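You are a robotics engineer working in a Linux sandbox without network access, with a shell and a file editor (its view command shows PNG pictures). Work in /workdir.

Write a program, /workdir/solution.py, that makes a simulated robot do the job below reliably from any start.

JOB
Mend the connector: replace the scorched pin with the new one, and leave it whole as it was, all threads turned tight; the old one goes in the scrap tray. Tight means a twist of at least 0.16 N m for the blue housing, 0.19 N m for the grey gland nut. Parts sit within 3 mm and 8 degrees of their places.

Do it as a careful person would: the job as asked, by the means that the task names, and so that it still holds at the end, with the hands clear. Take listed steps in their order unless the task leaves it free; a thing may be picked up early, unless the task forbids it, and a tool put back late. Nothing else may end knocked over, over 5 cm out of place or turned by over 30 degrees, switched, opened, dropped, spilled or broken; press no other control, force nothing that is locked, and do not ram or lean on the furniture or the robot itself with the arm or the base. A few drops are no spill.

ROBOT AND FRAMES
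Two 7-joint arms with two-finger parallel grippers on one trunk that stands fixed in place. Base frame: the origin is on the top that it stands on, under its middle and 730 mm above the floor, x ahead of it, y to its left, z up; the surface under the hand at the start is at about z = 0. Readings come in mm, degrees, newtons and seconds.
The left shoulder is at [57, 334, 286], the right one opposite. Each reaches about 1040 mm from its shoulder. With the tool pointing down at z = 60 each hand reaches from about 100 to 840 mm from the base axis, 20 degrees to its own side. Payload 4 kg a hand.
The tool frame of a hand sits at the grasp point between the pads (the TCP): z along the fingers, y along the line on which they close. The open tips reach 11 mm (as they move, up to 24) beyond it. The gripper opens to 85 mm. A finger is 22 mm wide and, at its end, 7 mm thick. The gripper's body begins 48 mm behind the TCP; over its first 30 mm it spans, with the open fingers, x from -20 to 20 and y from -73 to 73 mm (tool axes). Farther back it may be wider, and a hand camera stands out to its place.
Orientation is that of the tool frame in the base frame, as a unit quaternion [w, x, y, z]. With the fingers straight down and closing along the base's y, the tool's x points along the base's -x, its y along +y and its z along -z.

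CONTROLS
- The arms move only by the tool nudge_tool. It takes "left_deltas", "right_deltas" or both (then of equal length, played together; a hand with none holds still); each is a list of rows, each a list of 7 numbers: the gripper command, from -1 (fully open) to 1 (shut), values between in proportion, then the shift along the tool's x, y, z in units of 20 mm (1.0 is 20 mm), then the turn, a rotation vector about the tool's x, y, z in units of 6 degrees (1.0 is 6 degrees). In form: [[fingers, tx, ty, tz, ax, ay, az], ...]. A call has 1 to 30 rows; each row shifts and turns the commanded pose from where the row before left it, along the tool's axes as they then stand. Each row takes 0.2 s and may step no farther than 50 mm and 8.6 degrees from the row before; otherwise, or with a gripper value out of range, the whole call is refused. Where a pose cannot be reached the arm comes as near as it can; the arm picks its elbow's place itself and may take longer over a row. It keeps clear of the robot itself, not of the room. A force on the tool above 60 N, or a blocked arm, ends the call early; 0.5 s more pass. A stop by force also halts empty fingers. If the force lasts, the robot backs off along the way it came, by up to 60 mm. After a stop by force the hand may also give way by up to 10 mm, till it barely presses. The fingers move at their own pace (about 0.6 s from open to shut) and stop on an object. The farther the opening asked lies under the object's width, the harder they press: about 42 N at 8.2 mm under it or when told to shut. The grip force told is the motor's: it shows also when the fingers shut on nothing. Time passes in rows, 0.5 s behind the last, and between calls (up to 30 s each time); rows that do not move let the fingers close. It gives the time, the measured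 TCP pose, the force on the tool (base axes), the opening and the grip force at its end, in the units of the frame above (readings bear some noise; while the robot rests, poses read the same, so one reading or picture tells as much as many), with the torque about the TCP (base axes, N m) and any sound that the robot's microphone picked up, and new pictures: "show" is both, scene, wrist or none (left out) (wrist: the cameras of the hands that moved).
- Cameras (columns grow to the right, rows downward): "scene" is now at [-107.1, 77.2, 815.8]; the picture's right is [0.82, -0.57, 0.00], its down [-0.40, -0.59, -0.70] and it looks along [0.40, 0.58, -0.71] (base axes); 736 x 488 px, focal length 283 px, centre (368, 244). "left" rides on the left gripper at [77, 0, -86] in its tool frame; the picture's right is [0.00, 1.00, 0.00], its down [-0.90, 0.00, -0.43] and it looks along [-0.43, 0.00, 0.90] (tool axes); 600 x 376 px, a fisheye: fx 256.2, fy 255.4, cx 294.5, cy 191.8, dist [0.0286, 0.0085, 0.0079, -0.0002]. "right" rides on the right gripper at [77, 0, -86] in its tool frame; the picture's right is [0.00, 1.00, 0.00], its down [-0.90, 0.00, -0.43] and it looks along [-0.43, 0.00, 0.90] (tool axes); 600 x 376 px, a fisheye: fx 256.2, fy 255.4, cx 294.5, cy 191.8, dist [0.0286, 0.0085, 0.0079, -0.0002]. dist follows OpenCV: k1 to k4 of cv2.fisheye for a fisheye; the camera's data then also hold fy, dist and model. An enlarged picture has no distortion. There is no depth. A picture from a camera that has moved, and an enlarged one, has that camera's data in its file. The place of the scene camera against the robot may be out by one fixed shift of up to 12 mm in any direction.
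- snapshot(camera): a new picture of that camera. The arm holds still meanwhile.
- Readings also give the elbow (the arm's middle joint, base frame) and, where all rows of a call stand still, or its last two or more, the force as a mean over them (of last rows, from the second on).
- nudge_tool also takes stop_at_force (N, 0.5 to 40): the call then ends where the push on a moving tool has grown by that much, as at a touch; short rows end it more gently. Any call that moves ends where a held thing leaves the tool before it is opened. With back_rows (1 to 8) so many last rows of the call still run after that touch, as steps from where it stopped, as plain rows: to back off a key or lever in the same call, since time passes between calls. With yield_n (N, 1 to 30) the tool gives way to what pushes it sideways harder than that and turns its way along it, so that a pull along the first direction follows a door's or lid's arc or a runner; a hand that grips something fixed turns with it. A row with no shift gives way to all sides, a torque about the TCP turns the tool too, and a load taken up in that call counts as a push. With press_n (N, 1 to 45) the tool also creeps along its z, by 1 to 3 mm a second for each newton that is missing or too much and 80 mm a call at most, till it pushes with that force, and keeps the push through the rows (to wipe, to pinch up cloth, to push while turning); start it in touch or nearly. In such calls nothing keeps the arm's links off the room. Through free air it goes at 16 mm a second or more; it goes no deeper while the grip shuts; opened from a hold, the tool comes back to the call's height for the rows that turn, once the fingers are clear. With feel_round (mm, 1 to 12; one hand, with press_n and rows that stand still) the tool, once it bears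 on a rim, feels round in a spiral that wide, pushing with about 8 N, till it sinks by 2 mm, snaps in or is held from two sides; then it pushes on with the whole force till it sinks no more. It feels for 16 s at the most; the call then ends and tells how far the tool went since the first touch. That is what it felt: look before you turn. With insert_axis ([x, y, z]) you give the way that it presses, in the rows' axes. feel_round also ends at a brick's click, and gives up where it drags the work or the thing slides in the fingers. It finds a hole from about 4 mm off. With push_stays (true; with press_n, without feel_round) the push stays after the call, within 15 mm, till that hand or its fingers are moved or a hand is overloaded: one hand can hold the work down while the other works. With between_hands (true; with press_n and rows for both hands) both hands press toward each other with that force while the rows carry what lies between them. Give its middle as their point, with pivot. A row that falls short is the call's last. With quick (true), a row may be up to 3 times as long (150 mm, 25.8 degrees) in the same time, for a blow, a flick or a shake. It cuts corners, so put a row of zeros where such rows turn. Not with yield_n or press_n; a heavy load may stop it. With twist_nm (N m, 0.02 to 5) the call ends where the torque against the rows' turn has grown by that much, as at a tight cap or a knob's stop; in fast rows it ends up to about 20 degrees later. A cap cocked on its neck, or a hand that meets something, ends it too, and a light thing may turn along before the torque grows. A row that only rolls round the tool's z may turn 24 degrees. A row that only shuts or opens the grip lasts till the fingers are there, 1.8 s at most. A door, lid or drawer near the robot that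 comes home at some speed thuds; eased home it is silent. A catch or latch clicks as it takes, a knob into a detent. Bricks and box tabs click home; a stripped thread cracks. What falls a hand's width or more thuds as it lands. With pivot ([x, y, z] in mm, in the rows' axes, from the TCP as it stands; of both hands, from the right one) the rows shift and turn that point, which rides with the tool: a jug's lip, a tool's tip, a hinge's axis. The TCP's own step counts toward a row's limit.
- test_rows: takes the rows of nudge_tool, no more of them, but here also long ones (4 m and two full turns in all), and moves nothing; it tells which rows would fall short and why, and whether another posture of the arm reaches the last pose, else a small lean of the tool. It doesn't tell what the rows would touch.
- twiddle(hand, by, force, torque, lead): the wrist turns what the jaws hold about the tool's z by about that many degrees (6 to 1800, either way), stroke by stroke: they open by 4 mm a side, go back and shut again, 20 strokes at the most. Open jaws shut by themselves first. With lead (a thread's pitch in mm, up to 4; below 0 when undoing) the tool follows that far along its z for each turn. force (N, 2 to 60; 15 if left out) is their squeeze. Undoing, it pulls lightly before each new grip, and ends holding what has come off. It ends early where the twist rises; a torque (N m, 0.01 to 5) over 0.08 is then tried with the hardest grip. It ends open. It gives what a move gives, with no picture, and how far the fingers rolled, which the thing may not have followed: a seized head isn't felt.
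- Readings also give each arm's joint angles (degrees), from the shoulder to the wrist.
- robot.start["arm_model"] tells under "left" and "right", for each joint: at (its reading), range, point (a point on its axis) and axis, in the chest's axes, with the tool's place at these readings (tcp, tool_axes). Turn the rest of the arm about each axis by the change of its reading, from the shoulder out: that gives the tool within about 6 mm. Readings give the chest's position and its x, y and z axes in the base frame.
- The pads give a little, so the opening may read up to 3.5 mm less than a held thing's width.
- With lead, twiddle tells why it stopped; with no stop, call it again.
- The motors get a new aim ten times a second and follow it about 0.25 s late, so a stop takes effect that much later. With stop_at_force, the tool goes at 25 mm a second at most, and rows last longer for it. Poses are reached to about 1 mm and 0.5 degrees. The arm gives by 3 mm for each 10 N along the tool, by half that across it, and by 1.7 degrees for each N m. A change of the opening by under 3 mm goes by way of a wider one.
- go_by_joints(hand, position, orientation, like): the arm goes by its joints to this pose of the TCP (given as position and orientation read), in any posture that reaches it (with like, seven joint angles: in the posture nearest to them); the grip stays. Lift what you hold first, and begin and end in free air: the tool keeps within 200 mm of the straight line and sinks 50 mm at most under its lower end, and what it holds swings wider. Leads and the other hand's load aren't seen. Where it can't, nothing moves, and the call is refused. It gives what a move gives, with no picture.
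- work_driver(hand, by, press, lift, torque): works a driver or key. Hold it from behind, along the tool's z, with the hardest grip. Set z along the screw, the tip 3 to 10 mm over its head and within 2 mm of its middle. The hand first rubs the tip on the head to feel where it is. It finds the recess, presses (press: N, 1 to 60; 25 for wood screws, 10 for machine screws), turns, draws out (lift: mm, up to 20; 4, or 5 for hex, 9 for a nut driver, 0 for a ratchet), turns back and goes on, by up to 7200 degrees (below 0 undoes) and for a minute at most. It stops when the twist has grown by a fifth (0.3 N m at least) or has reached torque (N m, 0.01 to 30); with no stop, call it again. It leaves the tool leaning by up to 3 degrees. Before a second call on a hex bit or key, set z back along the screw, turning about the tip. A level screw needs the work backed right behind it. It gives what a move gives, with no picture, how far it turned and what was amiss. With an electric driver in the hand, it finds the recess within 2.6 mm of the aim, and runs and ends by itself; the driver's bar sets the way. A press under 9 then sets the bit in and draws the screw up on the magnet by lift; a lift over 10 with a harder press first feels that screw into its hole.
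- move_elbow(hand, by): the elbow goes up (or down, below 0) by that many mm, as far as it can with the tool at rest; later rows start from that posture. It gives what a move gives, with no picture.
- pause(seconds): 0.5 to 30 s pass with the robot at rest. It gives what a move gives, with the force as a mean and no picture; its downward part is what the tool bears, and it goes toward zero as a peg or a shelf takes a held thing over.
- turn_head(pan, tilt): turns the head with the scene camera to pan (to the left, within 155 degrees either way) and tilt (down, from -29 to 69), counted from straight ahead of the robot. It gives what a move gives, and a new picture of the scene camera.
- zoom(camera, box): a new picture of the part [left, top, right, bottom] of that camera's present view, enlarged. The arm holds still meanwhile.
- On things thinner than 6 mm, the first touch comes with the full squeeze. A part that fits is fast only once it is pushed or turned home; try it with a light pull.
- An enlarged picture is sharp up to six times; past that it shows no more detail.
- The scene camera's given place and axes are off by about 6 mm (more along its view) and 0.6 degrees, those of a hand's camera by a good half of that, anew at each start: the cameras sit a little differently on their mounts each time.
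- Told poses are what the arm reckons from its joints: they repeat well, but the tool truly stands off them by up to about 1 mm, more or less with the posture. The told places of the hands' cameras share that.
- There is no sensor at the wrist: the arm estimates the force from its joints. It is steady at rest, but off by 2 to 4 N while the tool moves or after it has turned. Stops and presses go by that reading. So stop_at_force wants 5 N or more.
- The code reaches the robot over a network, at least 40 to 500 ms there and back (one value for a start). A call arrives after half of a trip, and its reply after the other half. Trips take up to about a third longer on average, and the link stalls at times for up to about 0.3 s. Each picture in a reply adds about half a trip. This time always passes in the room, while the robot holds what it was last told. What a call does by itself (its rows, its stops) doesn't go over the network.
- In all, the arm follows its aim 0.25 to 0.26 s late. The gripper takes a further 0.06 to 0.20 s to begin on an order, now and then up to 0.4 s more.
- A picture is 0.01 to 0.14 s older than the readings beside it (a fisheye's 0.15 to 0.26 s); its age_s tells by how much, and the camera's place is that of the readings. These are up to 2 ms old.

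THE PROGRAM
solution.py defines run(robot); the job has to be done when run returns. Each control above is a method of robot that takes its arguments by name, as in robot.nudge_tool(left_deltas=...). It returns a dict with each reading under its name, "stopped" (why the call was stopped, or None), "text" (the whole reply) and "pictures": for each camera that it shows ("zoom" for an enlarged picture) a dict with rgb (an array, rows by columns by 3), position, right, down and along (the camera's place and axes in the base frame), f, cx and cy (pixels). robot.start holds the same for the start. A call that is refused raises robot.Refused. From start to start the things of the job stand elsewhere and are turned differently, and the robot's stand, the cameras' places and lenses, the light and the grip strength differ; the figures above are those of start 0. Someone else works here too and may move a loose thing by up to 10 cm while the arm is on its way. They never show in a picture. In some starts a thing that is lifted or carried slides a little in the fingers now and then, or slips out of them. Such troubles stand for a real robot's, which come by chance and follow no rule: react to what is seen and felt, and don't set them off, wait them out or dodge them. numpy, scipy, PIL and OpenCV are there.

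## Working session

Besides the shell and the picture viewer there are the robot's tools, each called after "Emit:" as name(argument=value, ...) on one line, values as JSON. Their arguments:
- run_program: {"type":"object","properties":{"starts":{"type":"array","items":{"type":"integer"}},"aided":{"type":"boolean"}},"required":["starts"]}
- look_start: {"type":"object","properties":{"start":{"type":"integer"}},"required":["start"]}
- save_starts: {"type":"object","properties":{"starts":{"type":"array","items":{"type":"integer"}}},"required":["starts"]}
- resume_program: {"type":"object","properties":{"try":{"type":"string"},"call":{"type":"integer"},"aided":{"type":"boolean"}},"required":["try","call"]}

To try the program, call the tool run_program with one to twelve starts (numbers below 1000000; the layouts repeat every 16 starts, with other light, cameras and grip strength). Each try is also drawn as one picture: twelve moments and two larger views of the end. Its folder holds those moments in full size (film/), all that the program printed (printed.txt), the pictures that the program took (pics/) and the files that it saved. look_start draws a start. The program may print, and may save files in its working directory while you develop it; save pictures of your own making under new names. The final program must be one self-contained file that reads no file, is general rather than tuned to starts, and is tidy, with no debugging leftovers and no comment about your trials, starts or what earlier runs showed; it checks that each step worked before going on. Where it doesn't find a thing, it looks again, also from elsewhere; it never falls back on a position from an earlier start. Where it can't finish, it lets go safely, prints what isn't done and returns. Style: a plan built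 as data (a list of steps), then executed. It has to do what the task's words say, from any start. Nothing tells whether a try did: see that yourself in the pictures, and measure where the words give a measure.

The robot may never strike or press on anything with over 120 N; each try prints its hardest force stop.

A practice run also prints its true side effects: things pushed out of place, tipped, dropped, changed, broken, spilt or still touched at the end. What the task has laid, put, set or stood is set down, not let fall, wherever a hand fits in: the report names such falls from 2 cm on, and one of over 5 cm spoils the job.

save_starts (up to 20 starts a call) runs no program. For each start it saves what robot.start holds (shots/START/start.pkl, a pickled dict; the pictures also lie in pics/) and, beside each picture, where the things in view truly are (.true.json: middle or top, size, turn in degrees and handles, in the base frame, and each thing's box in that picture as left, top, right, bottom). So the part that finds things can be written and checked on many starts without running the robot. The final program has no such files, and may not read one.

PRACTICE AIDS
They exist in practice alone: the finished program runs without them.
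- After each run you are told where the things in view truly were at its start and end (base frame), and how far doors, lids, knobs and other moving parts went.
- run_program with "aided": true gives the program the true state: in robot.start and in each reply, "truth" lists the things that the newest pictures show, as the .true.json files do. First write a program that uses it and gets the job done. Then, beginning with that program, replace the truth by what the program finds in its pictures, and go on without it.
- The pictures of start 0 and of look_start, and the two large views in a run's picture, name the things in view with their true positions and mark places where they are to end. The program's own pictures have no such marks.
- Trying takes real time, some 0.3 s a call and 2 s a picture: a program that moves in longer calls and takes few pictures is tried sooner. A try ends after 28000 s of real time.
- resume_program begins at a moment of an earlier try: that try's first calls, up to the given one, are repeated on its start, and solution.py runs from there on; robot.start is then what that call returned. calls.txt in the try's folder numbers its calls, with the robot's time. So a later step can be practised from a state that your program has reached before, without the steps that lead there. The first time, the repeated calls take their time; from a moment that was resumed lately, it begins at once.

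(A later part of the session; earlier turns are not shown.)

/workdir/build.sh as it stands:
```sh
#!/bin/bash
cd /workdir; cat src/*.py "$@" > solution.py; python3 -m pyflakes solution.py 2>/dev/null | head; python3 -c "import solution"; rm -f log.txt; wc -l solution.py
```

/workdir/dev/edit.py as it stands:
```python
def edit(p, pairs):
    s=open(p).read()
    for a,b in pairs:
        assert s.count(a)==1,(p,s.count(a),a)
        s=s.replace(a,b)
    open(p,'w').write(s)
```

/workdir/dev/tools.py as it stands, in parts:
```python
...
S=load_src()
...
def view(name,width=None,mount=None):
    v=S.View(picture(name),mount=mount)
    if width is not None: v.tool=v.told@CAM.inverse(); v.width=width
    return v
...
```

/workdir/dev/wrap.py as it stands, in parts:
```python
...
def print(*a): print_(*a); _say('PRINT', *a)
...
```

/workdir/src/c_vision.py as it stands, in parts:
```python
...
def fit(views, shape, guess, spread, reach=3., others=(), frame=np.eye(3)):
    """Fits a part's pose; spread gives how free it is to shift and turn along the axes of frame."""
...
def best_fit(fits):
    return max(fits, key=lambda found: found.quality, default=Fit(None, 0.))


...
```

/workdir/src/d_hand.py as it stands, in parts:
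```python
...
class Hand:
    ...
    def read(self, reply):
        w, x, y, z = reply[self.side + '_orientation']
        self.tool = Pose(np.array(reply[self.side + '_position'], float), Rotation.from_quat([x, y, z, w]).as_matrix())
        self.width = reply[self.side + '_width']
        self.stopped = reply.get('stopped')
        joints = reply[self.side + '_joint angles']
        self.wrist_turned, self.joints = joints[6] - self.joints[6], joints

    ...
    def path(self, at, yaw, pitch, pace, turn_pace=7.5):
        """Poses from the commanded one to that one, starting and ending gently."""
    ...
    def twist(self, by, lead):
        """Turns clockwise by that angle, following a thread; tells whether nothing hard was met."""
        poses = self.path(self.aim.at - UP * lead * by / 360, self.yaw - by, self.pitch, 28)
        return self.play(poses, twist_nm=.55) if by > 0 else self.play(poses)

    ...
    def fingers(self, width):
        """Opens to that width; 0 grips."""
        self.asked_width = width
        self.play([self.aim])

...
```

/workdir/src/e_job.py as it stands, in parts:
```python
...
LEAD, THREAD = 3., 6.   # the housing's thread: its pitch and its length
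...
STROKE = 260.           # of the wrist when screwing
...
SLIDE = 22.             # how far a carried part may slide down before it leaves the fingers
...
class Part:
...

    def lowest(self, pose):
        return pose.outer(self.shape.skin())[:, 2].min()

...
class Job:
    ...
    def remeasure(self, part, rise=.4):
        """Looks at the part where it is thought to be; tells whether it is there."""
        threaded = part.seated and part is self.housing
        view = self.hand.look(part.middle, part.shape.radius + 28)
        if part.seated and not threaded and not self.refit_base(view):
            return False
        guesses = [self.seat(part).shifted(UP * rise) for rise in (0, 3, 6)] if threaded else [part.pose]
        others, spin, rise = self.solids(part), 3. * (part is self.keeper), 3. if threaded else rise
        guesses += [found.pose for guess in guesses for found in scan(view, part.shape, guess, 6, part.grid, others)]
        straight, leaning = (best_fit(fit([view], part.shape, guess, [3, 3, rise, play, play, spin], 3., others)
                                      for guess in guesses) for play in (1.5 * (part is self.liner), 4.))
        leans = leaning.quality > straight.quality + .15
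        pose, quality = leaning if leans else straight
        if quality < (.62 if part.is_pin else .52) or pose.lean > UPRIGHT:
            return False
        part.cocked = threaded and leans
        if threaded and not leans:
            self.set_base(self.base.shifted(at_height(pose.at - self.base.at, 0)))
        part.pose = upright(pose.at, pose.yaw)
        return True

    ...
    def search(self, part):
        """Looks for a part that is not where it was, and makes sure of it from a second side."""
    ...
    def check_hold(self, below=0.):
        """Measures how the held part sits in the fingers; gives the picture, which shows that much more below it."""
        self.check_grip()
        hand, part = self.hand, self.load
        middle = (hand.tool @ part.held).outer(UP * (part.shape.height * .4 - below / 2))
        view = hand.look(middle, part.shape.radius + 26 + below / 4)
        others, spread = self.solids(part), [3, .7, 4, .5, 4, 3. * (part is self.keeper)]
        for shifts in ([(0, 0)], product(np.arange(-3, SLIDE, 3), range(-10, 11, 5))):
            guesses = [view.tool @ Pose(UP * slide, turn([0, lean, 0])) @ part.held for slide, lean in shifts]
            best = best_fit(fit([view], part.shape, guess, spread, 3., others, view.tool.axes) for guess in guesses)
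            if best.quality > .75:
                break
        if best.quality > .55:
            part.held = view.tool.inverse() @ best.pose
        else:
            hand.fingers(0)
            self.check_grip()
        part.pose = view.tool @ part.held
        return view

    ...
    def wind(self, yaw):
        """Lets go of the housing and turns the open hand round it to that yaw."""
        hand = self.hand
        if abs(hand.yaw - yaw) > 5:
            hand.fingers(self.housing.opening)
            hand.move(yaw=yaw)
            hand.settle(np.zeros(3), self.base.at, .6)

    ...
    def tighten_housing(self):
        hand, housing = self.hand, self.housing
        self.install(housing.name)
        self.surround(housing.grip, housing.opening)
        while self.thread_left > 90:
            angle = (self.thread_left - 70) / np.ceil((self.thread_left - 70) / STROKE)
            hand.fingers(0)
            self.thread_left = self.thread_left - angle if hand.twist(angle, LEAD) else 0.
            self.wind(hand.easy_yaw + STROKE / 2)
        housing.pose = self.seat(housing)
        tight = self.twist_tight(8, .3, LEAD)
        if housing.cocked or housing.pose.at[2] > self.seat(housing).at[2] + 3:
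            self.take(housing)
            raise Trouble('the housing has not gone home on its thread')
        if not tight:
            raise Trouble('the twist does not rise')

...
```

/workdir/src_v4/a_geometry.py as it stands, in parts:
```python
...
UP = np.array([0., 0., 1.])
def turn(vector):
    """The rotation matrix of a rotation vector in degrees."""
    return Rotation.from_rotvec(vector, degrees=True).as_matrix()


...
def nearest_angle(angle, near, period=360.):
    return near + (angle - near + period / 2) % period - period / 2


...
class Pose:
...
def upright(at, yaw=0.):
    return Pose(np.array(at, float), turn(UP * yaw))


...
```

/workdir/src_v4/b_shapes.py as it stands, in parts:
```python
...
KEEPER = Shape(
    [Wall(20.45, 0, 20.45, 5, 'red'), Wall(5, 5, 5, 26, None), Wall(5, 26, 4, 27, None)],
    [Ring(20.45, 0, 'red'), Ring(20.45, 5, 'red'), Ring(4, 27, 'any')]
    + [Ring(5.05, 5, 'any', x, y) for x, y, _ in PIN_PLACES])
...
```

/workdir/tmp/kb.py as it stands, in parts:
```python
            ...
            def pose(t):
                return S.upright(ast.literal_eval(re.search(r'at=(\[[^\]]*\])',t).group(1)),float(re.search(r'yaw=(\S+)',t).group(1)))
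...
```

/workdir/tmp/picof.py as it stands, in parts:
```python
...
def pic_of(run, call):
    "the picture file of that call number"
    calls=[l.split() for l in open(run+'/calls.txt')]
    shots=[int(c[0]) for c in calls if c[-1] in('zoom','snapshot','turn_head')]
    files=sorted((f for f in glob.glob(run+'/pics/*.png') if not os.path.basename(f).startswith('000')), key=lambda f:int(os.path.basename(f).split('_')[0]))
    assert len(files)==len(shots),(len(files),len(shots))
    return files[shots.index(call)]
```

```bash
cd /workdir && cp -r src src_v5 && cat > tmp/ed41.py <<'E'
import sys; sys.path.insert(0,'dev')
from edit import edit
edit('src/e_job.py', [
('''    def lowest(self, pose):
''','''    def spins(self, pose):
        """The pose at all turns about the part's axis that look different."""
        angles = sorted(range(-60, 60, 10), key=abs) if self.shape is KEEPER else [0]
        return [pose @ Pose(np.zeros(3), turn(UP * angle)) for angle in angles]

    def lowest(self, pose):
'''),
('''        straight, leaning = (best_fit(fit([view], part.shape, guess, [3, 3, rise, play, play, spin], 3., others)
''','''        guesses = [spun for guess in guesses for spun in part.spins(guess)]
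        straight, leaning = (best_fit(fit([view], part.shape, guess, [3, 3, rise, play, play, spin], 3., others)
'''),
('''        for shifts in ([(0, 0)], product(np.arange(-3, SLIDE, 3), range(-10, 11, 5))):
            guesses = [view.tool @ Pose(UP * slide, turn([0, lean, 0])) @ part.held for slide, lean in shifts]
            best = best_fit(fit([view], part.shape, guess, spread, 3., others, view.tool.axes) for guess in guesses)
            if best.quality > .75:
                break
''','''
        def best_of(guesses):
            return best_fit(fit([view], part.shape, guess, spread, 3., others, view.tool.axes) for guess in guesses)

        best = best_of(part.spins(view.tool @ part.held))
        if best.quality < .75:
            slid = best_of(view.tool @ Pose(UP * slide, turn([0, lean, 0])) @ part.held
                           for slide, lean in product(np.arange(-3, SLIDE, 3), range(-10, 11, 5)))
            best = best_fit([best, slid, best_of(part.spins(slid.pose))])
'''),
('''        while self.thread_left > 90:
            angle = (self.thread_left - 70) / np.ceil((self.thread_left - 70) / STROKE)
            hand.fingers(0)
            self.thread_left = self.thread_left - angle if hand.twist(angle, LEAD) else 0.
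            self.wind(hand.easy_yaw + STROKE / 2)
''','''        stops = 0
        while self.thread_left > 90 and stops < 3:
            start, angle = hand.yaw, (self.thread_left - 70) / np.ceil((self.thread_left - 70) / STROKE)
            hand.fingers(0)
            stops += not hand.twist(angle, LEAD)
            self.thread_left -= start - hand.yaw
            self.wind(hand.easy_yaw + STROKE / 2)
'''),
])
E
python3 tmp/ed41.py
cat > tmp/spin.py <<'E'
import sys,re,glob,time; sys.path[:0]=['/workdir/dev','/workdir/tmp']
from tools import *; from picof import pic_of
K=S.Part('keeper', S.KEEPER, 43, 10, 24, S.UP * 68, 16)
for r in sorted(glob.glob('runs/040_start*')):
    L=open(r+'/log.txt').read().split('\n')
    m=[l for l in L if 'CAL' in l][-1]; v=re.findall(r'\[([^\]]*)\]',m); a=lambda s:np.array([float(x) for x in s.split(',')])
    mount=S.Pose(a(v[0]),S.turn(a(v[1])))
    w=85; out=[]
    for i,l in enumerate(L):
        mm=re.search(r' w=([\d.]+)',l)
        if mm: w=float(mm.group(1))
        if 'fit KEEPER' in l:
            j=i
            while not L[j].startswith('#'): j-=1
            if 'zoom' not in L[j]: continue
            c=int(L[j].split()[0][1:]); q,at,yaw=re.search(r'q=([\d.]+) at=\[([^\]]*)\] yaw=(\S+)',l).groups()
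            vw=view(pic_of(r,c),w,mount); g=S.upright(a(at),float(yaw)); t=time.time()
            res=[]
            for off in (0,5,-25):
                gg=S.upright(g.at,g.yaw+off)
                fs=[S.fit([vw],S.KEEPER,p,[3,.7,4,.5,4,3],3.,(),vw.tool.axes) for p in K.spins(gg)]
                b=S.best_fit(fs); res.append(S.nearest_angle(b.pose.yaw-g.yaw,0,120))
            far=max(f.quality for f in fs if abs(S.nearest_angle(f.pose.yaw-b.pose.yaw,0,120))>5)
            out.append(f"{c}:{q}>{b.quality:.2f}/{far:.2f} d={res[0]:.0f},{res[1]:.0f},{res[2]:.0f}")
            if len(out)>15: break
    print(r[-2:], ' | '.join(out), f'{(time.time()-t)/36:.3f}s')
E
python3 tmp/spin.py
```

```text
42 89:0.95>0.90/0.76 d=-0,0,0 | 94:0.97>0.98/0.83 d=0,-1,-1 | 97:0.98>0.96/0.81 d=-0,1,1 | 101:0.93>0.97/0.84 d=0,-0,-0 | 104:0.95>0.94/0.73 d=-0,-0,-0 | 148:0.95>0.95/0.72 d=-0,0,0 | 153:0.94>0.95/0.80 d=0,1,1 | 156:0.94>0.94/0.81 d=0,1,1 | 160:0.95>0.89/0.86 d=0,2,2 | 163:0.96>0.90/0.78 d=0,-0,-0 0.021s
43 87:0.97>0.93/0.81 d=-0,0,0 | 95:0.99>0.99/0.89 d=-0,1,1 | 98:0.90>0.98/0.90 d=-9,-8,-8 | 102:0.86>0.96/0.88 d=-10,-9,-9 | 105:0.94>0.94/0.80 d=-0,-0,-0 | 153:0.96>0.96/0.81 d=0,-0,-0 | 159:0.95>0.97/0.88 d=0,1,1 | 162:0.99>0.97/0.87 d=-0,-1,-1 | 168:0.98>0.91/0.91 d=-0,23,23 | 171:0.93>0.89/0.80 d=0,-0,-0 0.030s
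44 88:0.95>0.88/0.77 d=0,0,0 | 94:0.95>0.95/0.84 d=0,-1,-1 | 97:0.85>0.97/0.84 d=-6,-5,-5 | 101:0.93>0.93/0.80 d=-1,-1,-1 | 104:0.96>0.96/0.73 d=-0,-0,-0 | 155:0.98>0.97/0.75 d=0,0,0 | 160:0.99>0.96/0.83 d=0,-1,-1 | 163:0.82>0.92/0.81 d=-7,-5,-5 | 167:0.94>0.92/0.87 d=-1,-2,-2 | 170:0.94>0.86/0.79 d=-0,-1,-1 0.030s
45 84:0.96>0.91/0.77 d=0,-0,-0 | 89:0.95>0.96/0.82 d=-0,-1,-1 | 92:0.94>0.93/0.80 d=-0,1,1 | 96:0.94>0.96/0.83 d=0,-0,-0 | 99:0.96>0.95/0.74 d=-0,-0,-0 | 146:0.97>0.97/0.74 d=-0,0,-0 | 152:0.98>0.99/0.89 d=0,0,0 | 155:0.94>0.96/0.87 d=-0,-1,-1 | 162:0.95>0.95/0.86 d=-0,-1,-1 | 165:0.97>0.90/0.77 d=0,0,0 0.029s
46 84:0.96>0.90/0.80 d=0,0,0 | 89:0.95>0.94/0.83 d=0,1,1 | 92:0.94>0.95/0.82 d=0,-1,-1 | 96:0.97>0.97/0.83 d=0,-1,-1 | 99:0.97>0.97/0.78 d=-0,0,0 | 150:0.98>0.98/0.76 d=-0,0,0 | 157:0.98>0.98/0.87 d=-0,1,1 | 160:0.96>0.95/0.83 d=-0,-1,-1 | 166:0.92>0.87/0.87 d=0,3,3 | 169:0.95>0.91/0.79 d=-0,-0,-0 0.030s
47 83:0.96>0.91/0.78 d=-0,0,0 | 88:0.91>0.92/0.79 d=-0,-1,-1 | 91:0.90>0.93/0.81 d=-0,1,1 | 95:0.92>0.94/0.81 d=0,1,1 | 98:0.97>0.97/0.75 d=-0,-0,-0 | 150:0.97>0.97/0.74 d=-0,0,0 | 155:0.97>0.97/0.86 d=-0,-1,-1 | 158:0.96>0.96/0.83 d=-0,1,1 | 163:0.94>0.87/0.83 d=-0,3,3 | 166:0.96>0.91/0.78 d=0,0,0 0.032s
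48 83:0.95>0.91/0.75 d=-0,0,0 | 90:0.96>0.96/0.83 d=-0,1,1 | 93:0.94>0.95/0.82 d=0,1,1 | 97:0.98>0.97/0.84 d=0,1,1 | 100:0.98>0.97/0.75 d=-0,0,0 | 146:0.97>0.98/0.75 d=-0,0,0 | 152:0.97>0.98/0.83 d=-0,0,0 | 155:0.96>0.95/0.83 d=0,1,1 | 161:0.95>0.92/0.88 d=-0,2,2 | 164:0.96>0.92/0.76 d=-0,0,0 0.031s
49 84:0.95>0.89/0.75 d=0,0,0 | 90:0.96>0.93/0.83 d=0,1,1 | 93:0.94>0.94/0.83 d=-0,1,1 | 97:0.93>0.95/0.82 d=-0,-1,-1 | 100:0.97>0.97/0.74 d=0,0,0 | 145:0.97>0.97/0.73 d=-0,-0,-0 | 151:0.90>0.90/0.80 d=-0,1,1 | 154:0.91>0.87/0.77 d=0,-2,-2 | 161:0.93>0.86/0.84 d=-0,-3,-3 | 164:0.94>0.89/0.75 d=0,0,0 0.031s
50 84:0.95>0.87/0.75 d=0,0,0 | 89:0.94>0.90/0.83 d=0,1,1 | 92:0.93>0.91/0.83 d=-0,1,1 | 96:0.92>0.92/0.79 d=0,-1,-1 | 99:0.95>0.95/0.72 d=0,-0,-0 | 148:0.96>0.96/0.73 d=-0,-0,-0 | 157:0.96>0.96/0.85 d=-0,1,1 | 160:0.93>0.92/0.82 d=-0,-1,-1 | 166:0.95>0.92/0.87 d=0,2,2 | 169:0.95>0.89/0.76 d=-0,0,0 0.029s
51 86:0.96>0.90/0.75 d=-0,-0,-0 | 92:0.95>0.96/0.81 d=-0,-1,-1 | 95:0.92>0.95/0.78 d=-0,1,1 | 99:0.96>0.97/0.82 d=0,-0,-0 | 102:0.98>0.98/0.76 d=-0,-0,-0 | 151:0.98>0.98/0.76 d=0,0,0 | 158:0.93>0.94/0.81 d=0,-0,-0 | 161:0.96>0.96/0.83 d=-0,-1,-1 | 168:0.94>0.88/0.86 d=-0,-3,-3 | 171:0.95>0.84/0.73 d=-0,0,0 0.033s
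52 83:0.97>0.91/0.76 d=0,-0,-0 | 90:0.97>0.95/0.83 d=0,1,1 | 93:0.96>0.96/0.81 d=0,1,1 | 97:0.96>0.97/0.83 d=-0,1,1 | 100:0.97>0.96/0.73 d=0,-0,-0 | 148:0.96>0.96/0.73 d=0,0,0 | 154:0.96>0.98/0.86 d=-0,-1,-1 | 157:0.96>0.93/0.88 d=0,-1,-1 | 162:0.97>0.89/0.88 d=-0,-3,-3 | 165:0.95>0.89/0.75 d=-0,-0,-0 0.035s
53 86:0.96>0.88/0.75 d=0,-0,-0 | 92:0.98>0.97/0.83 d=0,-1,-1 | 95:0.93>0.95/0.83 d=-0,-1,-1 | 99:0.95>0.96/0.81 d=-0,1,1 | 102:0.95>0.95/0.74 d=0,0,0 | 147:0.97>0.96/0.74 d=-0,-0,-0 | 153:0.94>0.95/0.82 d=-0,1,1 | 156:0.84>0.97/0.85 d=-9,-8,-8 | 160:0.86>0.96/0.85 d=-9,-10,-10 | 162:0.84>0.97/0.85 d=-9,-8,-8 | 166:0.83>0.94/0.86 d=-9,-8,-8 | 168:0.82>0.94/0.84 d=-9,-8,-8 | 172:0.83>0.92/0.80 d=-9,-8,-8 | 174:0.84>0.93/0.82 d=-9,-8,-8 | 179:0.85>0.85/0.85 d=-10,-6,-6 | 181:0.87>0.97/0.85 d=-10,-9,-9 0.031s
```

```bash
cd /workdir && ./build.sh dev/wrap.py && python3 -m pyflakes solution.py 2>/dev/null | head
```

```text
1640 solution.py
```

Emit:
run_program(starts=[53,45,49,43])

```text
start 53: the program ran to its end; ended at 511 s after 249 calls; force stops 0; side effects: none; picture: runs/041_start53/film.png
truly, at the start (base frame, mm): new pin middle [354.0, 424.0, 43.0], turned -135.0 degrees; black cord clamp middle [400.0, 548.0, 119.0], turned -135.0 degrees; blue shroud middle [399.0, 548.0, 49.0], turned -135.0 degrees; blue housing middle [400.0, 548.0, 105.0], turned -135.0 degrees; grey gland nut middle [400.0, 548.0, 143.0], turned -135.0 degrees; scrap top [251.0, 470.0, 14.0], turned -135.0 degrees; switch bar leaflet middle [513.0, -103.0, 133.0], turned -135.0 degrees; grey back box middle [346.0, 64.0, 13.0], turned -135.0 degrees; frame rest middle [410.0, 0.0, 5.0], turned -135.0 degrees; white face plate middle [332.0,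 -78.0, 15.0], turned -135.0 degrees; black grid middle [488.0, 78.0, 15.0], turned -135.0 degrees; cream dimmer knob middle [247.0, -71.0, 8.0], turned -135.0 degrees; black skirt ring middle [509.0, 431.0, 14.0], turned -135.0 degrees; steel holder middle [400.0, 548.0, 28.0], turned -135.0 degrees; red rocker middle [209.0, -32.0, 6.0], turned -135.0 degrees; brass lamp shell middle [460.0, 382.0, 13.0], turned -135.0 degrees
truly, at the end (base frame, mm): new pin middle [403.0, 561.0, 63.0], turned -138.0 degrees; blue pin middle [386.0, 546.0, 63.0], turned -138.0 degrees; green pin middle [408.0, 540.0, 63.0], turned -138.0 degrees; red pin keeper middle [399.0, 550.0, 92.0], turned -138.0 degrees; black cord clamp middle [400.0, 550.0, 119.0], turned -137.0 degrees; blue shroud middle [399.0, 549.0, 49.0], turned -138.0 degrees; blue housing middle [400.0, 549.0, 105.0], turned 153.0 degrees; grey gland nut middle [400.0, 549.0, 143.0], turned 153.0 degrees; scorched pin middle [252.0, 473.0, 19.0], turned 145.0 degrees; scrap top [250.0, 469.0, 14.0], turned -135.0 degrees; switch bar leaflet middle [513.0, -103.0, 133.0], turned -135.0 degrees; steel holder middle [400.0, 549.0, 28.0], turned -138.0 degrees; grey back box middle [346.0, 64.0, 13.0], turned -135.0 degrees; frame rest middle [410.0, 0.0, 5.0], turned -135.0 degrees; repair work board middle [400.0, 549.0, 20.0], turned -135.0 degrees; white face plate middle [332.0, -78.0, 15.0], turned -135.0 degrees
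The connector is mended and the scorched pin lies in the scrap tray.

start 45: the program ran to its end; ended at 520 s after 261 calls; force stops 0; side effects: none; picture: runs/041_start45/film.png
truly, at the start (base frame, mm): new pin middle [354.0, 424.0, 43.0], turned -135.0 degrees; blue shroud middle [399.0, 548.0, 49.0], turned -135.0 degrees; blue housing middle [400.0, 548.0, 105.0], turned -135.0 degrees; grey gland nut middle [400.0, 548.0, 143.0], turned -135.0 degrees; scrap top [258.0, 445.0, 14.0], turned 47.0 degrees; switch bar leaflet middle [513.0, -103.0, 133.0], turned -135.0 degrees; grey back box middle [346.0, 64.0, 13.0], turned -135.0 degrees; frame rest middle [410.0, 0.0, 5.0], turned -135.0 degrees; white face plate middle [332.0, -78.0, 15.0], turned -135.0 degrees; black grid middle [488.0, 78.0, 15.0], turned -135.0 degrees; brass lamp shell middle [460.0, 382.0, 13.0], turned -135.0 degrees; black skirt ring middle [509.0, 431.0, 14.0], turned -135.0 degrees; blue switch module middle [417.0, 332.0, 13.0], turned -135.0 degrees; steel holder middle [400.0, 548.0, 28.0], turned -135.0 degrees; repair work board middle [400.0, 548.0, 20.0], turned -135.0 degrees; white outlet module middle [375.0, 290.0, 11.0], turned -135.0 degrees
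truly, at the end (base frame, mm): new pin middle [403.0, 561.0, 63.0], turned -139.0 degrees; blue pin middle [386.0, 546.0, 63.0], turned -139.0 degrees; green pin middle [407.0, 539.0, 63.0], turned -139.0 degrees; red pin keeper middle [399.0, 549.0, 92.0], turned -138.0 degrees; black cord clamp middle [399.0, 549.0, 119.0], turned -139.0 degrees; blue shroud middle [399.0, 548.0, 49.0], turned -139.0 degrees; blue housing middle [399.0, 548.0, 105.0], turned 151.0 degrees; grey gland nut middle [399.0, 548.0, 143.0], turned 151.0 degrees; scorched pin middle [255.0, 447.0, 19.0], turned 156.0 degrees; scrap top [258.0, 444.0, 14.0], turned 47.0 degrees; steel holder middle [399.0, 548.0, 28.0], turned -139.0 degrees; repair work board middle [399.0, 548.0, 20.0], turned -135.0 degrees; black skirt ring middle [509.0, 431.0, 14.0], turned -135.0 degrees; scrap tray middle [258.0, 444.0, 21.0], turned 47.0 degrees; brass lamp shell middle [460.0, 382.0, 13.0], turned -135.0 degrees; switch bar leaflet middle [513.0, -103.0, 133.0], turned -135.0 degrees
The connector is mended and the scorched pin lies in the scrap tray.

start 49: the program ran to its end; ended at 568 s after 275 calls; force stops 0; side effects: none; picture: runs/041_start49/film.png
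truly, at the start (base frame, mm): new pin middle [354.0, 424.0, 43.0], turned -135.0 degrees; red pin keeper middle [400.0, 548.0, 92.0], turned -135.0 degrees; blue shroud middle [399.0, 548.0, 49.0], turned -135.0 degrees; blue housing middle [400.0, 548.0, 105.0], turned -135.0 degrees; grey gland nut middle [400.0, 548.0, 143.0], turned -135.0 degrees; scrap top [251.0, 470.0, 14.0], turned -135.0 degrees; steel holder middle [400.0, 548.0, 28.0], turned -135.0 degrees; repair work board middle [400.0, 548.0, 20.0], turned -135.0 degrees; black skirt ring middle [509.0, 431.0, 14.0], turned -135.0 degrees; switch bar leaflet middle [513.0, -103.0, 133.0], turned -135.0 degrees; brass lamp shell middle [460.0, 382.0, 13.0], turned -135.0 degrees; grey back box middle [346.0, 64.0, 13.0], turned -135.0 degrees; black skirt ring middle [562.0, 378.0, 14.0], turned -135.0 degrees; black grid middle [488.0, 78.0, 15.0], turned -135.0 degrees; frame rest middle [410.0, 0.0, 5.0], turned -135.0 degrees; scrap tray middle [251.0, 470.0, 21.0], turned -135.0 degrees
truly, at the end (base frame, mm): new pin middle [402.0, 561.0, 63.0], turned -140.0 degrees; blue pin middle [385.0, 547.0, 63.0], turned -140.0 degrees; green pin middle [406.0, 539.0, 63.0], turned -140.0 degrees; red pin keeper middle [397.0, 549.0, 92.0], turned -140.0 degrees; black cord clamp middle [398.0, 550.0, 119.0], turned -140.0 degrees; blue shroud middle [398.0, 549.0, 49.0], turned -139.0 degrees; blue housing middle [398.0, 549.0, 105.0], turned 151.0 degrees; grey gland nut middle [398.0, 549.0, 143.0], turned 151.0 degrees; scorched pin middle [252.0, 474.0, 19.0], turned 159.0 degrees; scrap top [251.0, 470.0, 14.0], turned -135.0 degrees; steel holder middle [398.0, 549.0, 28.0], turned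 -139.0 degrees; repair work board middle [399.0, 548.0, 20.0], turned -135.0 degrees; black skirt ring middle [509.0, 431.0, 14.0], turned -135.0 degrees; scrap tray middle [251.0, 470.0, 21.0], turned -135.0 degrees; brass lamp shell middle [460.0, 382.0, 13.0], turned -135.0 degrees; blue switch module middle [417.0, 332.0, 13.0], turned -135.0 degrees
screw the housing tight: the twist does not rise
The connector is mended and the scorched pin lies in the scrap tray.

start 43: the program ran to its end; ended at 2034 s after 1282 calls; force stops 0; side effects: none; picture: runs/041_start43/film.png
truly, at the start (base frame, mm): new pin middle [354.0, 424.0, 43.0], turned -135.0 degrees; black cord clamp middle [400.0, 548.0, 119.0], turned -135.0 degrees; blue shroud middle [399.0, 548.0, 49.0], turned -135.0 degrees; blue housing middle [400.0, 548.0, 105.0], turned -135.0 degrees; grey gland nut middle [400.0, 548.0, 143.0], turned -135.0 degrees; scrap top [251.0, 470.0, 14.0], turned -135.0 degrees; steel holder middle [400.0, 548.0, 28.0], turned -135.0 degrees; repair work board middle [400.0, 548.0, 20.0], turned -135.0 degrees; switch bar leaflet middle [513.0, -103.0, 133.0], turned -135.0 degrees; frame rest middle [410.0, 0.0, 5.0], turned -135.0 degrees; grey back box middle [346.0, 64.0, 13.0], turned -135.0 degrees; white face plate middle [332.0, -78.0, 15.0], turned -135.0 degrees; black grid middle [488.0, 78.0, 15.0], turned -135.0 degrees; black skirt ring middle [509.0, 431.0, 14.0], turned -135.0 degrees; scrap tray middle [251.0, 470.0, 21.0], turned -135.0 degrees; cream dimmer knob middle [247.0, -71.0, 8.0], turned -135.0 degrees
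truly, at the end (base frame, mm): new pin middle [354.0, 424.0, 43.0], turned -135.0 degrees; red pin keeper middle [400.0, 548.0, 92.0], turned -135.0 degrees; black cord clamp middle [413.0, 565.0, 116.0], turned -133.0 degrees; blue shroud middle [400.0, 548.0, 49.0], turned -135.0 degrees; blue housing middle [409.0, 561.0, 112.0], turned -71.0 degrees; grey gland nut middle [415.0, 573.0, 147.0], turned -71.0 degrees; scrap top [251.0, 470.0, 14.0], turned -135.0 degrees; wooden lamp base middle [690.0, 541.0, 17.0], turned -135.0 degrees; black skirt ring middle [509.0, 431.0, 14.0], turned -135.0 degrees; black skirt ring middle [562.0, 378.0, 14.0], turned -135.0 degrees; blue fuse middle [704.0, 392.0, 14.0], turned -135.0 degrees; yellow fuse middle [739.0, 428.0, 14.0], turned -135.0 degrees; yellow bulb middle [810.0, 477.0, 41.0], turned -135.0 degrees; switch bar leaflet middle [513.0, -103.0, 133.0], turned -135.0 degrees; red fuse middle [668.0, 357.0, 14.0], turned -135.0 degrees; fuse rest middle [704.0, 392.0, 7.0], turned -135.0 degrees
unscrew the housing and set it aside: stopped in row 5 (left hand): the held thing left the tool; the commanded pose is now the measured one
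  the housing slipped out of the fingers
unscrew the housing and set it aside: the housing is not to be seen
unscrew the housing and set it aside: the housing is not to be seen
unscrew the housing and set it aside: the housing is not to be seen
unscrew the housing and set it aside: the housing is not to be seen
unscrew the housing and set it aside: the housing is not to be seen
unscrew the housing and set it aside: the housing is not to be seen
unscrew the housing and set it aside: the housing is not to be seen
unscrew the housing and set it aside: the housing is not to be seen
unscrew the housing and set it aside: the housing is not to be seen
Not done: unscrew the housing and set it aside; set aside the liner with the cord clamp; tell which pin is scorched; set aside the pin keeper; lay the scorched pin in the scrap tray; put in the new pin; put back the pin keeper; put back the liner with the cord clamp; put back the housing; screw the housing tight; screw the gland nut tight
```

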